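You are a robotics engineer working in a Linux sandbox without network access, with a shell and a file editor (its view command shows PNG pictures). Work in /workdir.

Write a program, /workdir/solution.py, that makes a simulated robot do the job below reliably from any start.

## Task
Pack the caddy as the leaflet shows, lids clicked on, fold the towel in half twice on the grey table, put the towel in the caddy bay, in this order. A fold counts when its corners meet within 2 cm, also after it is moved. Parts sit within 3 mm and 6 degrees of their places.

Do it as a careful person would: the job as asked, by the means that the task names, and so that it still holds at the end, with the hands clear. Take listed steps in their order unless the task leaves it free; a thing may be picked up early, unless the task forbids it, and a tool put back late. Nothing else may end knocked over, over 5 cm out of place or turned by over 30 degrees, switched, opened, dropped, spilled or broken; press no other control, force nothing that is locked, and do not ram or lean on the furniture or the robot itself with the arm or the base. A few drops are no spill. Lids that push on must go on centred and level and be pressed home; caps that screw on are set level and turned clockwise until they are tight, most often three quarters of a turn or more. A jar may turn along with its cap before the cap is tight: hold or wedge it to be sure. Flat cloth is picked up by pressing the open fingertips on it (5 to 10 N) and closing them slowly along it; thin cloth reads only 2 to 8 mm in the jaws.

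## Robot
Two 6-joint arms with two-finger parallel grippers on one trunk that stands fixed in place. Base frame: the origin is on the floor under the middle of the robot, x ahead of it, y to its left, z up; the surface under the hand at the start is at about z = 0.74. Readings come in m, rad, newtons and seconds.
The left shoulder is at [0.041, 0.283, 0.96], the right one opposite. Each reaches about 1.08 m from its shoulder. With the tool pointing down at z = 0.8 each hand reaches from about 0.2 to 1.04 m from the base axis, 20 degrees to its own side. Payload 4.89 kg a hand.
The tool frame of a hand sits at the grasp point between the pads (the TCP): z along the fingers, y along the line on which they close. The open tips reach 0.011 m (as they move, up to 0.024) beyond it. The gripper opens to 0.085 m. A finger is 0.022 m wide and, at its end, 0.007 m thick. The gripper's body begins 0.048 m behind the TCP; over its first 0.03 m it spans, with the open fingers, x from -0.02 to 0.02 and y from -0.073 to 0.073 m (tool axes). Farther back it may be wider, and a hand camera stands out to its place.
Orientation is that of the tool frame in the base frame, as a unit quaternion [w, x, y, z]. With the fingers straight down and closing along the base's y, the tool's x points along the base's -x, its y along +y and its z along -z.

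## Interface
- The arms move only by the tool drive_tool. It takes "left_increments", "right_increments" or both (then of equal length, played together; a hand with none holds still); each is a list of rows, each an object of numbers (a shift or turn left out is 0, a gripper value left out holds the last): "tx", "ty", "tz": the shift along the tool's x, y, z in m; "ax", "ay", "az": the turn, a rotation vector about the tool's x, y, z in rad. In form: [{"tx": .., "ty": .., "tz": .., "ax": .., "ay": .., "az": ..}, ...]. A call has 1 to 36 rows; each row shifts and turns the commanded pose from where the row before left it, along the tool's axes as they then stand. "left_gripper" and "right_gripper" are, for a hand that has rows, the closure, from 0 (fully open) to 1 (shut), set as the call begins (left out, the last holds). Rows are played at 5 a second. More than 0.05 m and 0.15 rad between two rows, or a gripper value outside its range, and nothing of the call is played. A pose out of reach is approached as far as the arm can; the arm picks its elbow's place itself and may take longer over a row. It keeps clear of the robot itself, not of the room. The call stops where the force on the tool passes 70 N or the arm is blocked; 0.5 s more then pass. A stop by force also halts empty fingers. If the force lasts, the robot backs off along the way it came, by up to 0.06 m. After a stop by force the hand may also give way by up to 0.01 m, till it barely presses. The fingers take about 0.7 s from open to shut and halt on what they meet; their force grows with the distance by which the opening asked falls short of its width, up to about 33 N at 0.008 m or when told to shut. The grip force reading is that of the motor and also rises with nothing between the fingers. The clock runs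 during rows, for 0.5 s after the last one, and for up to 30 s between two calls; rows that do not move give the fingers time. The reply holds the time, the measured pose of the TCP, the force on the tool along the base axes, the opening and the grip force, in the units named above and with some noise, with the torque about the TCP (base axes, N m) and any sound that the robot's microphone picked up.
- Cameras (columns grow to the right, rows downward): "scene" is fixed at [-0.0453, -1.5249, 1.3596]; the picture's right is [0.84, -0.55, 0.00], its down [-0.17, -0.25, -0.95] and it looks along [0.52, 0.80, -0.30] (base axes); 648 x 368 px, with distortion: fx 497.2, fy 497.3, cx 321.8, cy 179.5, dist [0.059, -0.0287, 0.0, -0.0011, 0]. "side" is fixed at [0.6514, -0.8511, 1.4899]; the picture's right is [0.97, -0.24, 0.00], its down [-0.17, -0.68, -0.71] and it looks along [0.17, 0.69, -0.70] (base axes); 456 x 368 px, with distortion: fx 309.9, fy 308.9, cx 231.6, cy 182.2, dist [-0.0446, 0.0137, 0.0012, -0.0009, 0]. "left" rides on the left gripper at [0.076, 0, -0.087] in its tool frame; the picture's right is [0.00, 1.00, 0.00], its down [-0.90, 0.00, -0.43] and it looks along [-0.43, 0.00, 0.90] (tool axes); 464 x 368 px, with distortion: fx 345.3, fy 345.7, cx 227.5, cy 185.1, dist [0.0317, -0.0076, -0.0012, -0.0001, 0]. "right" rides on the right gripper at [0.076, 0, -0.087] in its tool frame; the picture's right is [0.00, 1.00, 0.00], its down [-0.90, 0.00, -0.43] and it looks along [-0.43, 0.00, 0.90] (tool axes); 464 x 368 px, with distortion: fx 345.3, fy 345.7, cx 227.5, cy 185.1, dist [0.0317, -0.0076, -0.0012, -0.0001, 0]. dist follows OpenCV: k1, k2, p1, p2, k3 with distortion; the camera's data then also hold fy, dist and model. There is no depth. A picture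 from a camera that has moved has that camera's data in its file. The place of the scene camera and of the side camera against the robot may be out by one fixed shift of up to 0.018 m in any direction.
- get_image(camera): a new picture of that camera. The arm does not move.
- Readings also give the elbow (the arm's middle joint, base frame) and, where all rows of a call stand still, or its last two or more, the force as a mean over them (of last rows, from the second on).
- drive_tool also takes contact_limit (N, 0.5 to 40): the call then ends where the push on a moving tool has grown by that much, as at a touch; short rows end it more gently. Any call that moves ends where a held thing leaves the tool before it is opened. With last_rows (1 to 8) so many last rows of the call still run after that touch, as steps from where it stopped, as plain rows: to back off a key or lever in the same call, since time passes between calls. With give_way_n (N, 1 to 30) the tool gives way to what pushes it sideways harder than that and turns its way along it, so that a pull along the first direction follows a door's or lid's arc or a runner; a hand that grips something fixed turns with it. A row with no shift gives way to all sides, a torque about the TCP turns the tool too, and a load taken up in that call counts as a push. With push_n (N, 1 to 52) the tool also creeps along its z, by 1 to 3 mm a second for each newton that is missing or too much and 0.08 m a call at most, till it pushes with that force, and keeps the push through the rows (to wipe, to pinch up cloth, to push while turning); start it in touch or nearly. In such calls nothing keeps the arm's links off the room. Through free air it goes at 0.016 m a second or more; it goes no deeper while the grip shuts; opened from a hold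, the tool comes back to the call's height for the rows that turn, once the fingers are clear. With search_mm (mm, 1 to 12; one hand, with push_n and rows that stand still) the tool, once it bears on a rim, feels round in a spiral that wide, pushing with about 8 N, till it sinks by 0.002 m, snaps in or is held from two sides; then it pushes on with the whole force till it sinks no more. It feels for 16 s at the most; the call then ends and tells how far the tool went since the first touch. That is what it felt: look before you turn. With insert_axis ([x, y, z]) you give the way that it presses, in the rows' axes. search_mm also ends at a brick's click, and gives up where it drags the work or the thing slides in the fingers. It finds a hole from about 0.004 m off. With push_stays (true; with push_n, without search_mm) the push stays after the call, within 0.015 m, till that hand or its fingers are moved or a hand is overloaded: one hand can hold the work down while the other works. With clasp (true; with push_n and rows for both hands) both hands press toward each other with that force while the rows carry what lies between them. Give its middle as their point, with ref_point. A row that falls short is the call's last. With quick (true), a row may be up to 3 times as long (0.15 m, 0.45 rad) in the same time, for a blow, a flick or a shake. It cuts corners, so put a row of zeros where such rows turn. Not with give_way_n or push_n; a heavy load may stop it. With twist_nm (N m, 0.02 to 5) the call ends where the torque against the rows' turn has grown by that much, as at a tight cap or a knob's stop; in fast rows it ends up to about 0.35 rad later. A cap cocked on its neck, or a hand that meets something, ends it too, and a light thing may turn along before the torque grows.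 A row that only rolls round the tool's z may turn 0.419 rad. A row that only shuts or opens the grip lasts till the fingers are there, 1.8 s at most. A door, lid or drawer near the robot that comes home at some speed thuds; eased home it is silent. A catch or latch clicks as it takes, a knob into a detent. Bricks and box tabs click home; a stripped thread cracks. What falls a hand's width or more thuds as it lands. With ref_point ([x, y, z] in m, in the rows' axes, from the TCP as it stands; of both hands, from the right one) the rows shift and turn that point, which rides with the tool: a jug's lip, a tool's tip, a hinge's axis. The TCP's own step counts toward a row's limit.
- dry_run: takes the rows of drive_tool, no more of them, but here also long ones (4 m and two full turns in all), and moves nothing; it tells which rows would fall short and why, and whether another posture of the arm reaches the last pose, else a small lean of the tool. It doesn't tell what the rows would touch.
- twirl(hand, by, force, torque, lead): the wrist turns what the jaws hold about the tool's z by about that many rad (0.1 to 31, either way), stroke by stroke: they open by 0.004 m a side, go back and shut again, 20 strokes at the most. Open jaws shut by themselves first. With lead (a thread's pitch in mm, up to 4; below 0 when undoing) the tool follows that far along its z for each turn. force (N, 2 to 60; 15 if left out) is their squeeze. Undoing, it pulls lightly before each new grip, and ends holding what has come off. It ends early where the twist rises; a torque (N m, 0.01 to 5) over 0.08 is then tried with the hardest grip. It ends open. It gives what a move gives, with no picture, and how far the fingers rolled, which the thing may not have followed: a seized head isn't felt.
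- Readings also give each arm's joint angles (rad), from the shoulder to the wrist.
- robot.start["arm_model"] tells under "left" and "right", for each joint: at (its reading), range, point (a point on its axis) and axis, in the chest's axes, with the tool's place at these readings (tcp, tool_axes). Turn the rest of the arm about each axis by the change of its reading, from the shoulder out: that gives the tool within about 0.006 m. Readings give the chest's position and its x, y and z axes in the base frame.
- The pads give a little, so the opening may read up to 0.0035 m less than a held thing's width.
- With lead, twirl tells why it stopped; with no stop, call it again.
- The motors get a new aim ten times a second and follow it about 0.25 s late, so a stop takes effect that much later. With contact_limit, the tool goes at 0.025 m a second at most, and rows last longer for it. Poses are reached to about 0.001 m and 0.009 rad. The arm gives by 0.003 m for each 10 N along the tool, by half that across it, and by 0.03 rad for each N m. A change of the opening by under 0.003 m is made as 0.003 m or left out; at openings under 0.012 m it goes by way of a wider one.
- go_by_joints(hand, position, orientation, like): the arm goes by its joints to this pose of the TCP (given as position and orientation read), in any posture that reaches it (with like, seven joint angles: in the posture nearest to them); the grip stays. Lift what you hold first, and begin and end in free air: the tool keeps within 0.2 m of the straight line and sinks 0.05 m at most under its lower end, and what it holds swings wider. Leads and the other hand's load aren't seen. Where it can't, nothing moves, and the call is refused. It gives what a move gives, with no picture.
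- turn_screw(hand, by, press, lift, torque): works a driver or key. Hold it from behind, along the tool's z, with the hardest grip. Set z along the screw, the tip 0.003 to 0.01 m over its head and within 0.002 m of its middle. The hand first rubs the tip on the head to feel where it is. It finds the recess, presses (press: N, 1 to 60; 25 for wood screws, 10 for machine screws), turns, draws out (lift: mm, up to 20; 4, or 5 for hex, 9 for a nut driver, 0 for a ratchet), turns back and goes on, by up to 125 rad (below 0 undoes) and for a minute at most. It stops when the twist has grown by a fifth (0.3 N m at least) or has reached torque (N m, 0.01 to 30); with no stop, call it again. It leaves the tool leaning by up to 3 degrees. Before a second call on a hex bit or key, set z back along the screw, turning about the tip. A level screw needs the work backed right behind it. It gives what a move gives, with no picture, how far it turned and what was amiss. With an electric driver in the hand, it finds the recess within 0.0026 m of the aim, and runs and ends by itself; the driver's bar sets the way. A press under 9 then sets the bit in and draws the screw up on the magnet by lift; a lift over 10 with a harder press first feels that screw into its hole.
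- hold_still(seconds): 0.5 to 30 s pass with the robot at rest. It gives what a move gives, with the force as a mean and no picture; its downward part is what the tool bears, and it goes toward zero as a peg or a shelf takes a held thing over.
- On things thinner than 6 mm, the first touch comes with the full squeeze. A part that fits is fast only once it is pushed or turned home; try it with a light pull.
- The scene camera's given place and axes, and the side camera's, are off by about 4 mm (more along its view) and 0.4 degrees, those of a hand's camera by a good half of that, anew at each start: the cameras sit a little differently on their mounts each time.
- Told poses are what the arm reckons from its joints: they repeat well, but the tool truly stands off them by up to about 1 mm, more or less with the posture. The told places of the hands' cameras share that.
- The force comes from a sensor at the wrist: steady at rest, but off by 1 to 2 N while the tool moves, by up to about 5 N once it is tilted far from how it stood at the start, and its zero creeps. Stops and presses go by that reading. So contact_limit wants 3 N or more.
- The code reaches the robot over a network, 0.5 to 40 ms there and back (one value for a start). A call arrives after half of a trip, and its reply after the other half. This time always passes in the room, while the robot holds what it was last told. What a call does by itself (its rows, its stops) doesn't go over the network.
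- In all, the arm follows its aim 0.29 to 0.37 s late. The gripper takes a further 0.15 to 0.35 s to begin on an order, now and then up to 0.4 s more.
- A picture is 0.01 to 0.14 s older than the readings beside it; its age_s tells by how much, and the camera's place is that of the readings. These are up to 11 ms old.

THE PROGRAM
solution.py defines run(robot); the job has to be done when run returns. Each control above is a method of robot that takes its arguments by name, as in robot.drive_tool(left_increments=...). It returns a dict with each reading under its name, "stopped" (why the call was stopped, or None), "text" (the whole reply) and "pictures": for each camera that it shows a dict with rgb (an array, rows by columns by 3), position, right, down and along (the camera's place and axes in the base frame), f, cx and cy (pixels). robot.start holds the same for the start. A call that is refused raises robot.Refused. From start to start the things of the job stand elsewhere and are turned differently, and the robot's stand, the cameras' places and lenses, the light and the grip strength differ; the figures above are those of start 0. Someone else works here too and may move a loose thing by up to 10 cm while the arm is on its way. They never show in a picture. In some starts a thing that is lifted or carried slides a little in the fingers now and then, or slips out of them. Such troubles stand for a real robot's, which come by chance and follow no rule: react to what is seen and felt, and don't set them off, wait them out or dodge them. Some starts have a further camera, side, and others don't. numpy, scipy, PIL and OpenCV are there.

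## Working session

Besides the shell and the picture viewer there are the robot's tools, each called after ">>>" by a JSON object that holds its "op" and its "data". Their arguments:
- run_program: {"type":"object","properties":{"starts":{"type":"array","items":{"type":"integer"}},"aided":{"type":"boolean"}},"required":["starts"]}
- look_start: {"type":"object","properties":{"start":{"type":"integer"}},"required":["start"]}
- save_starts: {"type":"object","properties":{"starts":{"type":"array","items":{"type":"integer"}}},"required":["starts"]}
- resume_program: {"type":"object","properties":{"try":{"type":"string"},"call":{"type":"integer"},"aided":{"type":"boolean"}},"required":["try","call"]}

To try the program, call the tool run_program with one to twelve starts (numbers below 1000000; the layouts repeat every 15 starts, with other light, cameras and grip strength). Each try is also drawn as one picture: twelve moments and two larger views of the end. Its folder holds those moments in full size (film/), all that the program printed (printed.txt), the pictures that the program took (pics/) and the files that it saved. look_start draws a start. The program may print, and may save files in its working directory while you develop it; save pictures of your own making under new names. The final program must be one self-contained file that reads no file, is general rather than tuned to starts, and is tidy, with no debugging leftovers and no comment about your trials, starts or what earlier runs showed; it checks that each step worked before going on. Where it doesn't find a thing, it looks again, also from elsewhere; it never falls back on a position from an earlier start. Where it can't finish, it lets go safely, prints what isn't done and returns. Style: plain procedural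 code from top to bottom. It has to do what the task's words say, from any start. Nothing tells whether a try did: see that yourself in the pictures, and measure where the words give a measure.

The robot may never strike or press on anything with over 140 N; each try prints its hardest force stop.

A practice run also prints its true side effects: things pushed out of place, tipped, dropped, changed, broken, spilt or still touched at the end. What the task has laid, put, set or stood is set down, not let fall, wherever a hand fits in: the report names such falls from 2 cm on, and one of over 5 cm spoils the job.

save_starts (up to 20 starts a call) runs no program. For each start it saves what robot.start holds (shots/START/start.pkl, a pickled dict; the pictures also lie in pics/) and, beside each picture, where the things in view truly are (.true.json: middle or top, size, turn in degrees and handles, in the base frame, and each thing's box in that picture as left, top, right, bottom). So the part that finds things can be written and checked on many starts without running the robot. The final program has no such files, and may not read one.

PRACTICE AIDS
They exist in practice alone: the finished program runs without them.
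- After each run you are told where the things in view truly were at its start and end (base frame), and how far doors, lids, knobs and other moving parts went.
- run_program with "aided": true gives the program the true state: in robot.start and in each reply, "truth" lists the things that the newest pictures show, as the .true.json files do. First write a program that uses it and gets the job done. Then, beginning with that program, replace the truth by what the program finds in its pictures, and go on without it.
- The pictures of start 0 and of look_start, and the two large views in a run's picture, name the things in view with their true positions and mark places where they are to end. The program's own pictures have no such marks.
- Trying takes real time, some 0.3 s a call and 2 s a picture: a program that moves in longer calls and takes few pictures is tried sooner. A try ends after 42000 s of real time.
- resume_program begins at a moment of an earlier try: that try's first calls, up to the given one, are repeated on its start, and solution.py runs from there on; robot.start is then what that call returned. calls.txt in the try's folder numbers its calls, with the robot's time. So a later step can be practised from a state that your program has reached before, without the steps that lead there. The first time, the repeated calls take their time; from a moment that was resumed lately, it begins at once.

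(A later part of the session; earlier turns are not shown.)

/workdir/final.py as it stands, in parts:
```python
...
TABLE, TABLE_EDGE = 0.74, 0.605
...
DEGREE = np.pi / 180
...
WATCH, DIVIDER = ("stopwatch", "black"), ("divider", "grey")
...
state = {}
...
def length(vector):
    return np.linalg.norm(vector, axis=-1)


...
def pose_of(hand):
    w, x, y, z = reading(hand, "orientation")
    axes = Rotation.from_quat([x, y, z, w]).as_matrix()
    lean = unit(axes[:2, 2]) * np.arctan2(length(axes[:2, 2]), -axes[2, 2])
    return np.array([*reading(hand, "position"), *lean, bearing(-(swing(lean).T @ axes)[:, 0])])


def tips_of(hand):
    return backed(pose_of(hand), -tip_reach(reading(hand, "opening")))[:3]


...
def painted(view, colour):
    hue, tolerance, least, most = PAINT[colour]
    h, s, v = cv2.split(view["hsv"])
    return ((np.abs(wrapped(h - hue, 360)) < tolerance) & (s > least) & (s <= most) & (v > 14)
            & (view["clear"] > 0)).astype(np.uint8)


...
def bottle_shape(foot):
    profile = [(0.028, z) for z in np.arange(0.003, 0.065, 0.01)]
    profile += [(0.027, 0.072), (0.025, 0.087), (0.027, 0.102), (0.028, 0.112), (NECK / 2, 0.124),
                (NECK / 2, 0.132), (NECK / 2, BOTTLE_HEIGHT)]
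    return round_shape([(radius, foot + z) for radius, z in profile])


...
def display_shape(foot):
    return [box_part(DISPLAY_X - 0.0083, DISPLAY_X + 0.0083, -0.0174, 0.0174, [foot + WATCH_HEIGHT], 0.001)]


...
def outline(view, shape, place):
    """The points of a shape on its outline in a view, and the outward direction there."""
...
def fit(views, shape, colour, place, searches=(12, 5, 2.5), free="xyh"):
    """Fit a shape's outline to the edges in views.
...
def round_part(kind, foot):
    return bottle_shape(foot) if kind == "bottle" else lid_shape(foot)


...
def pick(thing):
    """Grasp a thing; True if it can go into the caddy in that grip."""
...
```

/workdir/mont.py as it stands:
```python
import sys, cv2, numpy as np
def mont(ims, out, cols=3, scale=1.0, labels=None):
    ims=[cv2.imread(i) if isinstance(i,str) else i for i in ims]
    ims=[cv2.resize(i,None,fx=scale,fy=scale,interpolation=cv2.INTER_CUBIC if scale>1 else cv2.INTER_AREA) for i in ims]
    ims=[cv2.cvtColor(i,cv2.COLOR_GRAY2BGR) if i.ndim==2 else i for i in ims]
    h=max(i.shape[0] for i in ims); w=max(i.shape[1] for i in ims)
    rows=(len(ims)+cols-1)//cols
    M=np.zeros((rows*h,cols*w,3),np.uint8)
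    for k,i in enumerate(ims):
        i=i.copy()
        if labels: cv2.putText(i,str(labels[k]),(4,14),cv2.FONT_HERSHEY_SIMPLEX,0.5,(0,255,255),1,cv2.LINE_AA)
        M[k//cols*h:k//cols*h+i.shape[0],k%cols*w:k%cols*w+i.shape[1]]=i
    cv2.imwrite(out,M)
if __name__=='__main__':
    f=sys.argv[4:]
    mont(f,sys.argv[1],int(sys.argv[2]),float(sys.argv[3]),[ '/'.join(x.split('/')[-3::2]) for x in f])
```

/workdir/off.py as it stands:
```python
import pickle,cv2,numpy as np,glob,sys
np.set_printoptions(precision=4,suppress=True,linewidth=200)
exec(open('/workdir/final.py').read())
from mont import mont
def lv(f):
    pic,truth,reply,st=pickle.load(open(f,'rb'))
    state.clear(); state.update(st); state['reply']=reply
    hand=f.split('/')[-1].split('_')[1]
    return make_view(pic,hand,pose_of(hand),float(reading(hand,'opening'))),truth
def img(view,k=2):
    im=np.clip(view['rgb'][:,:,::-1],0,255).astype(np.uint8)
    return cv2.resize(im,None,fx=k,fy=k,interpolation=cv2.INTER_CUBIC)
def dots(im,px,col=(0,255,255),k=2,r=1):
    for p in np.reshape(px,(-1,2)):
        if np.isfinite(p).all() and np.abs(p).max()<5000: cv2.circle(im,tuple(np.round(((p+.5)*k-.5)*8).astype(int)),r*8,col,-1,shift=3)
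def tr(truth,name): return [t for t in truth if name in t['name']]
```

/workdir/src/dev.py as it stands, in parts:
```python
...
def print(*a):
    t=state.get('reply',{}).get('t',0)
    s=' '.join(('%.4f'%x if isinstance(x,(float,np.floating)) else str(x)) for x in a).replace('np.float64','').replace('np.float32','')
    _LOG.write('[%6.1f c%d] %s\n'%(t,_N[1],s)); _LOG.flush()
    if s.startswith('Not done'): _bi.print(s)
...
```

```bash
cd /workdir && cut -c1-330 runs/013_start24/log.txt | sed 's/^\[[^]]*\] //' | awk '{print substr($0,1,260)}' | head -150
```

```text
left 0.2600 90 90 (13, 'left hand would fall short: row 7, 8, 9, 10, 11, 12, 13 (row 7: joint 4 at its end (1 is at the shoulder); short by 0.014 m and 0.157 rad; another posture of the arm reaches the last pose)')
left 0.2600 90 80 (13, 'left hand would fall short: row 8, 9, 10, 11, 12, 13 (row 8: joint 4 at its end (1 is at the shoulder); short by 0.01 m and 0.105 rad; another posture of the arm reaches the last pose)')
left 0.2600 90 72 (13, 'left hand would fall short: row 10, 11, 12 (row 10: joint 4 at its end (1 is at the shoulder); short by 0.061 m and 0.017 rad; another posture of the arm reaches the last pose)')
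left 0.2600 90 64 (13, 'left hand would fall short: row 11 (row 11: joint 4 at its end (1 is at the shoulder); short by 0.021 m and 0.0 rad; another posture of the arm reaches the last pose)')
left 0.2600 -90 90 (13, 'left hand would fall short: row 7, 8, 9, 10, 11, 12, 13 (row 7: joint 4 at its end (1 is at the shoulder); short by 0.014 m and 0.157 rad; another posture of the arm reaches the last pose)')
left 0.2600 -90 80 (13, 'left hand would fall short: row 8, 9, 10, 11, 12, 13 (row 8: joint 4 at its end (1 is at the shoulder); short by 0.009 m and 0.105 rad; another posture of the arm reaches the last pose)')
left 0.2600 -90 72 (13, 'left hand would fall short: row 10, 11, 12 (row 10: joint 4 at its end (1 is at the shoulder); short by 0.061 m and 0.017 rad; another posture of the arm reaches the last pose)')
left 0.2600 -90 64 (13, 'left hand would fall short: row 11 (row 11: joint 4 at its end (1 is at the shoulder); short by 0.021 m and 0.0 rad; another posture of the arm reaches the last pose)')
left 0.2000 90 90 (13, 'left hand would fall short: row 8, 9, 10, 11, 12, 13 (row 8: joint 4 at its end (1 is at the shoulder); short by 0.016 m and 0.192 rad; another posture of the arm reaches the last pose)')
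left 0.2000 90 80 (13, 'left hand would fall short: row 9, 10, 11, 12 (row 9: joint 4 at its end (1 is at the shoulder); short by 0.008 m and 0.087 rad; another posture of the arm reaches the last pose)')
left 0.2000 90 72 (13, 'left hand would fall short: row 11 (row 11: joint 4 at its end (1 is at the shoulder); short by 0.042 m and 0.0 rad; another posture of the arm reaches the last pose)')
left 0.2000 90 64 (13, 'every row is in reach')
left 0.2000 -90 90 (13, 'left hand would fall short: row 8, 9, 10, 11, 12, 13 (row 8: joint 4 at its end (1 is at the shoulder); short by 0.016 m and 0.192 rad; another posture of the arm reaches the last pose)')
left 0.2000 -90 80 (13, 'left hand would fall short: row 9, 10, 11, 12 (row 9: joint 4 at its end (1 is at the shoulder); short by 0.008 m and 0.087 rad; another posture of the arm reaches the last pose)')
left 0.2000 -90 72 (13, 'left hand would fall short: row 11 (row 11: joint 4 at its end (1 is at the shoulder); short by 0.042 m and 0.0 rad; another posture of the arm reaches the last pose)')
left 0.2000 -90 64 (13, 'every row is in reach')
left 0.1500 90 90 (13, 'left hand would fall short: row 9, 10, 11, 12, 13 (row 9: joint 4 at its end (1 is at the shoulder); short by 0.018 m and 0.209 rad; another posture of the arm reaches the last pose)')
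left 0.1500 90 80 (13, 'left hand would fall short: row 11 (row 11: joint 4 at its end (1 is at the shoulder); short by 0.063 m and 0.017 rad; another posture of the arm reaches the last pose)')
left 0.1500 90 72 (13, 'every row is in reach')
left 0.1500 90 64 (13, 'every row is in reach')
left 0.1500 -90 90 (13, 'left hand would fall short: row 9, 10, 11, 12, 13 (row 9: joint 4 at its end (1 is at the shoulder); short by 0.018 m and 0.209 rad; another posture of the arm reaches the last pose)')
left 0.1500 -90 80 (13, 'left hand would fall short: row 11 (row 11: joint 4 at its end (1 is at the shoulder); short by 0.063 m and 0.017 rad; another posture of the arm reaches the last pose)')
left 0.1500 -90 72 (13, 'every row is in reach')
left 0.1500 -90 64 (13, 'every row is in reach')
left 0.0500 90 90 (13, 'every row is in reach')
left 0.0500 90 80 (13, 'every row is in reach')
left 0.0500 90 72 (13, 'every row is in reach')
left 0.0500 90 64 (13, 'every row is in reach')
left 0.0500 -90 90 (13, 'every row is in reach')
left 0.0500 -90 80 (13, 'every row is in reach')
left 0.0500 -90 72 (13, 'every row is in reach')
left 0.0500 -90 64 (13, 'every row is in reach')
left -0.1000 90 90 (13, 'every row is in reach')
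left -0.1000 90 80 (13, 'every row is in reach')
left -0.1000 90 72 (13, 'every row is in reach')
left -0.1000 90 64 (13, 'every row is in reach')
left -0.1000 -90 90 (13, 'every row is in reach')
left -0.1000 -90 80 (13, 'every row is in reach')
left -0.1000 -90 72 (13, 'every row is in reach')
left -0.1000 -90 64 (13, 'every row is in reach')
right 0.0400 90 90 (13, 'every row is in reach')
right 0.0400 90 80 (13, 'every row is in reach')
right 0.0400 90 72 (13, 'every row is in reach')
right 0.0400 90 64 (13, 'every row is in reach')
right 0.0400 -90 90 (13, 'every row is in reach')
right 0.0400 -90 80 (13, 'every row is in reach')
right 0.0400 -90 72 (13, 'every row is in reach')
right 0.0400 -90 64 (13, 'every row is in reach')
right -0.0400 90 90 (13, 'every row is in reach')
right -0.0400 90 80 (13, 'every row is in reach')
right -0.0400 90 72 (13, 'every row is in reach')
right -0.0400 90 64 (13, 'every row is in reach')
right -0.0400 -90 90 (13, 'every row is in reach')
right -0.0400 -90 80 (13, 'every row is in reach')
right -0.0400 -90 72 (13, 'every row is in reach')
right -0.0400 -90 64 (13, 'every row is in reach')
right -0.1000 90 90 (13, 'right hand would fall short: row 9, 10, 11, 12 (row 9: joint 4 at its end (1 is at the shoulder); short by 0.003 m and 0.035 rad; another posture of the arm reaches the last pose)')
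right -0.1000 90 80 (13, 'every row is in reach')
right -0.1000 90 72 (13, 'every row is in reach')
right -0.1000 90 64 (13, 'every row is in reach')
right -0.1000 -90 90 (13, 'right hand would fall short: row 9, 10, 11, 12 (row 9: joint 4 at its end (1 is at the shoulder); short by 0.003 m and 0.035 rad; another posture of the arm reaches the last pose)')
right -0.1000 -90 80 (13, 'every row is in reach')
right -0.1000 -90 72 (13, 'every row is in reach')
right -0.1000 -90 64 (13, 'every row is in reach')
at [ 0.5521 -0.0601  0.7313] [ 0.667  1.176  0.     2.021  4.33   2.196 -1.304] [ 0.9  2.5 -0.5]
edge right 90 [ 0.5946 -0.0596  0.7303] [ 0.8  2.3 -1. ] 0.0
top right 90 [ 0.6067 -0.0596  0.7486] [0.2 2.6 0.2]
top+35 right 90 [ 0.6301 -0.0614  0.7488] [0.6 2.2 0.2]
at [ 0.549  -0.0597  0.7296] [0.672 1.183 0.    2.019 4.341 2.199 1.838] [ 0.5  2.5 -0.7]
edge right -90 [ 0.5945 -0.0593  0.7305] [ 0.5  2.5 -0.9] 0.0
top right -90 [ 0.6065 -0.0599  0.7487] [ 0.9  2.8 -0.4]
top+35 right -90 [ 0.63   -0.0599  0.7488] [0.7 2.7 0.1]
at [0.5508 0.0503 0.7298] [0.686 1.178 0.    2.    4.309 2.21  1.847] [-2.9  0.3  2. ]
edge left 90 [0.5939 0.0502 0.7303] [-2.9  0.2  1.5] 0.0
top left 90 [0.605  0.0497 0.7475] [-2.1  0.3  2.6]
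top+35 left 90 [0.6304 0.0501 0.7476] [-2.3 -0.8  2.4]
at [0.5481 0.0501 0.7294] [ 0.688  1.175  0.     2.011  4.307  2.203 -1.295] [-2.4  0.   2. ]
edge left -90 [0.5937 0.0504 0.7296] [-3.4  0.8  1.5] 0.0
top left -90 [0.6062 0.0496 0.7475] [-2.3  0.2  2.3]
top+35 left -90 [0.6307 0.0501 0.7478] [-2.4 -0.1  2.5]
wall 269.0348
```

```bash
cd /workdir && grep -n -E "sight|Trying|GAVE" runs/012_start14/log.txt | sed -n '1,200p' | grep -E -B1 "Trying|GAVE" | head -12 | cut -c1-160; grep -E -B1 "Trying|GAVE" runs/012_start16/log.txt | head -12 | cut -c1-160; ls runs/012_start14 | grep -E '^(29|30)'; ls runs/012_start16 | grep -E '^(17|18)'; cat > t_z.py <<'E'
from off import *
fs=[sorted(glob.glob('runs/012_start14/*pick.pkl'))[-3],sorted(glob.glob('runs/012_start16/1[78]*pick.pkl'))[-1]]
ims=[]
for f in fs:
    v,t=lv(f); im=img(v); print(f,pose_of(v['hand']),state['loose'])
    if '14' in f[5:17]:
        th=WATCH; p=outline(v,display_shape(TABLE),state['loose'][th])[1]; print(tr(t,'stopwatch'), fit([v],display_shape(TABLE),'light',state['loose'][th],(12,6,2.5)))
    else:
        th=('bottle','red'); p=outline(v,bottle_shape(TABLE),state['loose'][th])[1]; print(tr(t,'sports'),fit([v],bottle_shape(TABLE),'red',state['loose'][th],(24,10,4,2.5),'xy'))
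        ims.append(cv2.resize(painted(v,'red')*255,None,fx=2,fy=2)); h=v['hsv']; print(np.round(h[150:260:20,230]).tolist())
    dots(im,p); ims.append(im)
mont(ims,'v/a.png',3,0.7)
E
python3 t_z.py
```

```text
80:[ 520.3 c300] sight ('stopwatch', 'black') -> None
81:[ 520.3 c300] Trying again: the black stopwatch isn't where it was seen
89:[ 549.1 c319] sight ('stopwatch', 'black') -> None
90:[ 549.1 c319] Trying again: the black stopwatch isn't where it was seen
98:[ 575.9 c338] sight ('stopwatch', 'black') -> None
99:[ 575.9 c338] Trying again: the black stopwatch isn't where it was seen
107:[ 596.6 c353] GAVE UP gave up after several tries
184:[ 792.8 c488] Trying again: the towel slipped or caught: stopped in row 9 (left hand): the held thing left the tool; the commanded pose is now the measured 
[ 289.5 c183] sight ('bottle', 'red') -> None
[ 289.5 c183] Trying again: the red bottle isn't where it was seen
--
[ 304.7 c192] sight ('bottle', 'red') -> None
[ 304.7 c192] Trying again: the red bottle isn't where it was seen
--
[ 319.8 c201] sight ('bottle', 'red') -> None
[ 319.8 c201] Trying again: the red bottle isn't where it was seen
[ 325.0 c204] find_caddy -> [ 0.7286 -0.4178 -0.073 ]
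[ 325.0 c204] GAVE UP gave up after several tries
--
[ 566.9 c358]    ! haul<drape<spread<do_towel ['stopped in row 8 (right hand): the held thing left the tool; the commanded pose is now the measured one']
298_right_search_for.pkl
300_right_pick.pkl
303_right_search_for.pkl
305_right_search_for.pkl
307_right_search_for.pkl
309_right_search_for.pkl
172_right_stow_bottle.pkl
177_right_stow_bottle.pkl
178_left_locate.pkl
180_right_locate.pkl
183_left_pick.pkl
186_right_search_for.pkl
187_left_locate.pkl
189_right_locate.pkl
runs/012_start14/300_right_pick.pkl [ 1.0723 -0.5601  0.7933  0.8303 -0.1162 -0.1403] {('stopwatch', 'black'): array([ 1.119 , -0.5662, -1.7089])}
[{'name': 'black stopwatch', 'centre': [0.973, -0.443, 0.75], 'size': [0.049, 0.064, 0.02], 'yaw': 143.0, 'tilt': 0, 'foot_top_z': [0.74, 0.76]}] (array([ 1.1109, -0.5672, -1.8071]), np.float64(0.0), np.float64(0.36))
runs/012_start16/183_left_pick.pkl [ 1.0229  0.0596  0.9104  0.9512 -0.2172 -0.2268] {('bottle', 'red'): array([1.0704, 0.0475, 0.    ]), ('lid', 'red'): array([ 0.684 , -0.1756,  0.    ]), ('lid', 'yellow'): array([ 0.8686, -0.1344,  0.    ]), ('lid', 'orange'): array([ 0.8305, -0.2197,  0.    ]), ('lid', 'green'): array([ 0.8149, -0.1689,  0.    ]), ('stopwatch', 'black'): array([ 1.0932, -0.5699, -3.1477])}
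[{'name': 'sports bottle', 'centre': [1.068, 0.045, 0.81], 'size': [0.056, 0.056, 0.14], 'yaw': -91.0, 'tilt': 0, 'foot_top_z': [0.74, 0.88]}, {'name': 'sports bottle', 'centre': [0.86, -0.393, 0.814], 'size': [0.056, 0.056, 0.14], 'yaw': 8.0, 'tilt': 0, 'foot_top_z': [0.744, 0.884]}, {'name': 'sports bottle', 'centre': [0.855, -0.461, 0.814], 'size': [0.056, 0.056, 0.14], 'yaw': 12.0, 'tilt': 0, 'foot_top_z': [0.744, 0.884]}, {'name': 'sports bottle', 'centre': [0.852, -0.53, 0.814], 'size': [0.056, 0.056, 0.14], 'yaw': -39.0, 'tilt': 0, 'foot_top_z': [0.744, 0.884]}] (array([1.0661, 0.0456, 0.    ]), np.float64(0.0), np.float64(0.15267175572519084))
[[359.0, 1.0, 121.0], [359.0, 1.0, 127.0], [359.0, 1.0, 121.0], [212.0, 0.0, 121.0], [212.0, 0.0, 120.0], [212.0, 0.0, 120.0]]
```

View /workdir/v/a.png

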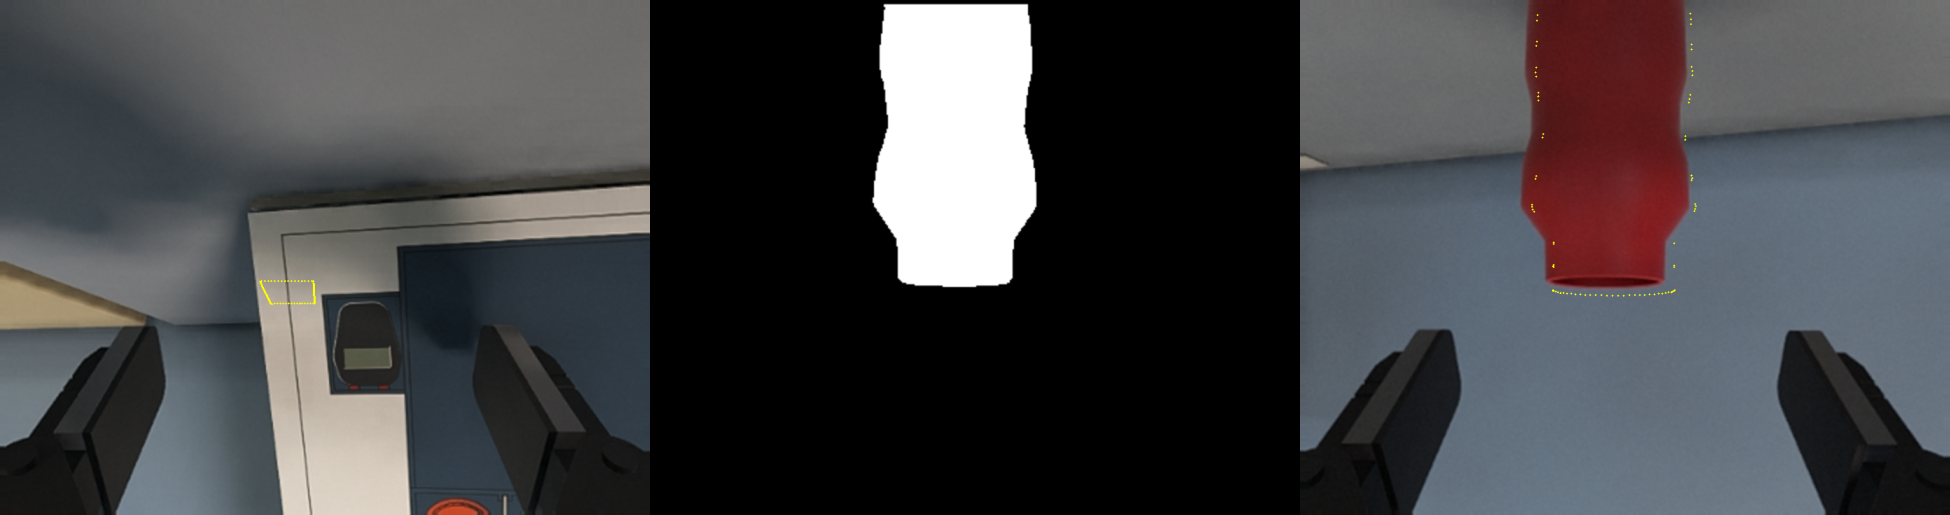

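```bash
cd /workdir && cat > t_z.py <<'E'
from off import *
rows=[]
for f in sorted(glob.glob('runs/01[2]_start*/*pick.pkl')+glob.glob('runs/009_start*/*pick.pkl')):
    try: v,t=lv(f)
    except Exception as e: continue
    tips=tips_of(v['hand']); loose=state['loose']
    th=min(loose,key=lambda k:length(loose[k][:2]-tips[:2])+0.2*abs(tips[2]-TABLE-0.04-(0.125 if k[0]=='bottle' else 0)))
    tilt=length(pose_of(v['hand'])[3:5])/DEGREE
    if th==WATCH or tilt<20 or not t: continue
    c=[x['centre'] for x in tr(t,'sports' if th[0]=='bottle' else 'lid')]
    if not c: continue
    c=np.array(c); c=c[np.argmin(length(c[:,:2]-loose[th][:2]))]
    o=[]
    for free in ('xy','xyz'):
        p,z,s=fit([v],round_part(th[0],TABLE),th[1],loose[th],(24,10,4,2.5),free)
        o.append(f"{np.round((p[:2]-c[:2])*1000,1)} z{z*1000:.1f} s{s:.2f}")
    rows.append((th[0],round(tilt),v['hand'][0],f[5:21],*o))
for r in sorted(rows): print(*r)
E
python3 t_z.py | awk '$2>=30' | cut -c1-110
```

```text
bottle 32 l 009_start10/151_ [-0.2 -1.2] z0.0 s0.28 [-0.1 -1.2] z-6.6 s0.51
bottle 32 l 009_start6/144_l [-8.6 -0.1] z0.0 s0.32 [ 1.5 -0.5] z-5.5 s0.42
bottle 32 l 012_start18/150_ [-5.2 -1.3] z0.0 s0.44 [-3.3 -1.5] z-1.2 s0.42
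bottle 32 l 012_start21/151_ [-5.7 -0.6] z0.0 s0.26 [-1.5 -0.9] z-2.3 s0.34
bottle 32 r 009_start10/132_ [ 0.  -1.3] z0.0 s0.52 [ 0.4 -1.2] z-0.3 s0.54
bottle 32 r 009_start5/143_r [-0.6 -0.6] z0.0 s0.44 [-0.  -0.4] z-0.5 s0.46
bottle 32 r 012_start14/136_ [ 0.3 -0.2] z0.0 s0.32 [3. 1.] z-1.4 s0.31
bottle 32 r 012_start20/146_ [-2.3  0.4] z0.0 s0.46 [-1.1  0.7] z-0.8 s0.49
bottle 40 r 009_start11/138_ [-0.3  0.1] z0.0 s0.51 [3.8 2.6] z-1.7 s0.48
bottle 40 r 009_start8/151_r [3.5 1.4] z0.0 s0.43 [6.  2.3] z-0.8 s0.43
bottle 40 r 009_start9/151_r [ 0.3 -0.6] z0.0 s0.41 [2. 0.] z-0.8 s0.43
bottle 40 r 012_start12/158_ [-3.9 -2.4] z0.0 s0.43 [2.2 0.2] z-2.5 s0.44
bottle 40 r 012_start23/151_ [ 0.3 -1. ] z0.0 s0.38 [4.4 0.3] z-1.5 s0.37
bottle 44 l 009_start1/185_l [-12.  -0.] z0.0 s0.33 [ 1.2 -1.8] z-3.5 s0.40
bottle 48 l 009_start1/187_l [-13.5  -0.7] z0.0 s0.26 [ 2.5 -1.5] z-3.4 s0.32
bottle 48 l 009_start2/148_l [-4.2  1.9] z0.0 s0.28 [-3.2  1.8] z-2.1 s0.47
bottle 48 l 012_start17/159_ [ 0.2 -1.9] z0.0 s0.47 [ 0.4 -1.9] z-3.3 s0.70
bottle 56 l 009_start1/165_l [ 1.2 -1.4] z0.0 s0.20 [ 0.5 -1.3] z-2.6 s0.39
bottle 56 l 009_start1/174_l [ 0.9 -1.3] z0.0 s0.17 [ 0.9 -1.4] z-2.6 s0.35
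bottle 56 l 009_start1/183_l [-19.7  14.7] z0.0 s0.29 [-0.3 -1.9] z-2.5 s0.35
bottle 56 l 012_start16/183_ [-1.9  0.6] z0.0 s0.15 [-2.1  0.6] z-2.3 s0.32
bottle 56 l 012_start16/192_ [-2.2  0.9] z0.0 s0.22 [-2.   0.8] z-2.3 s0.37
bottle 56 l 012_start16/201_ [-1.6  0.8] z0.0 s0.19 [-2.4  1. ] z-2.4 s0.33
lid 44 r 009_start8/264_r [2.7 1.9] z0.0 s0.64 [0.4 1.1] z1.3 s0.69
lid 44 r 012_start23/253_ [ 0.7 -0.5] z0.0 s0.72 [-0.  -0.8] z0.4 s0.69
```

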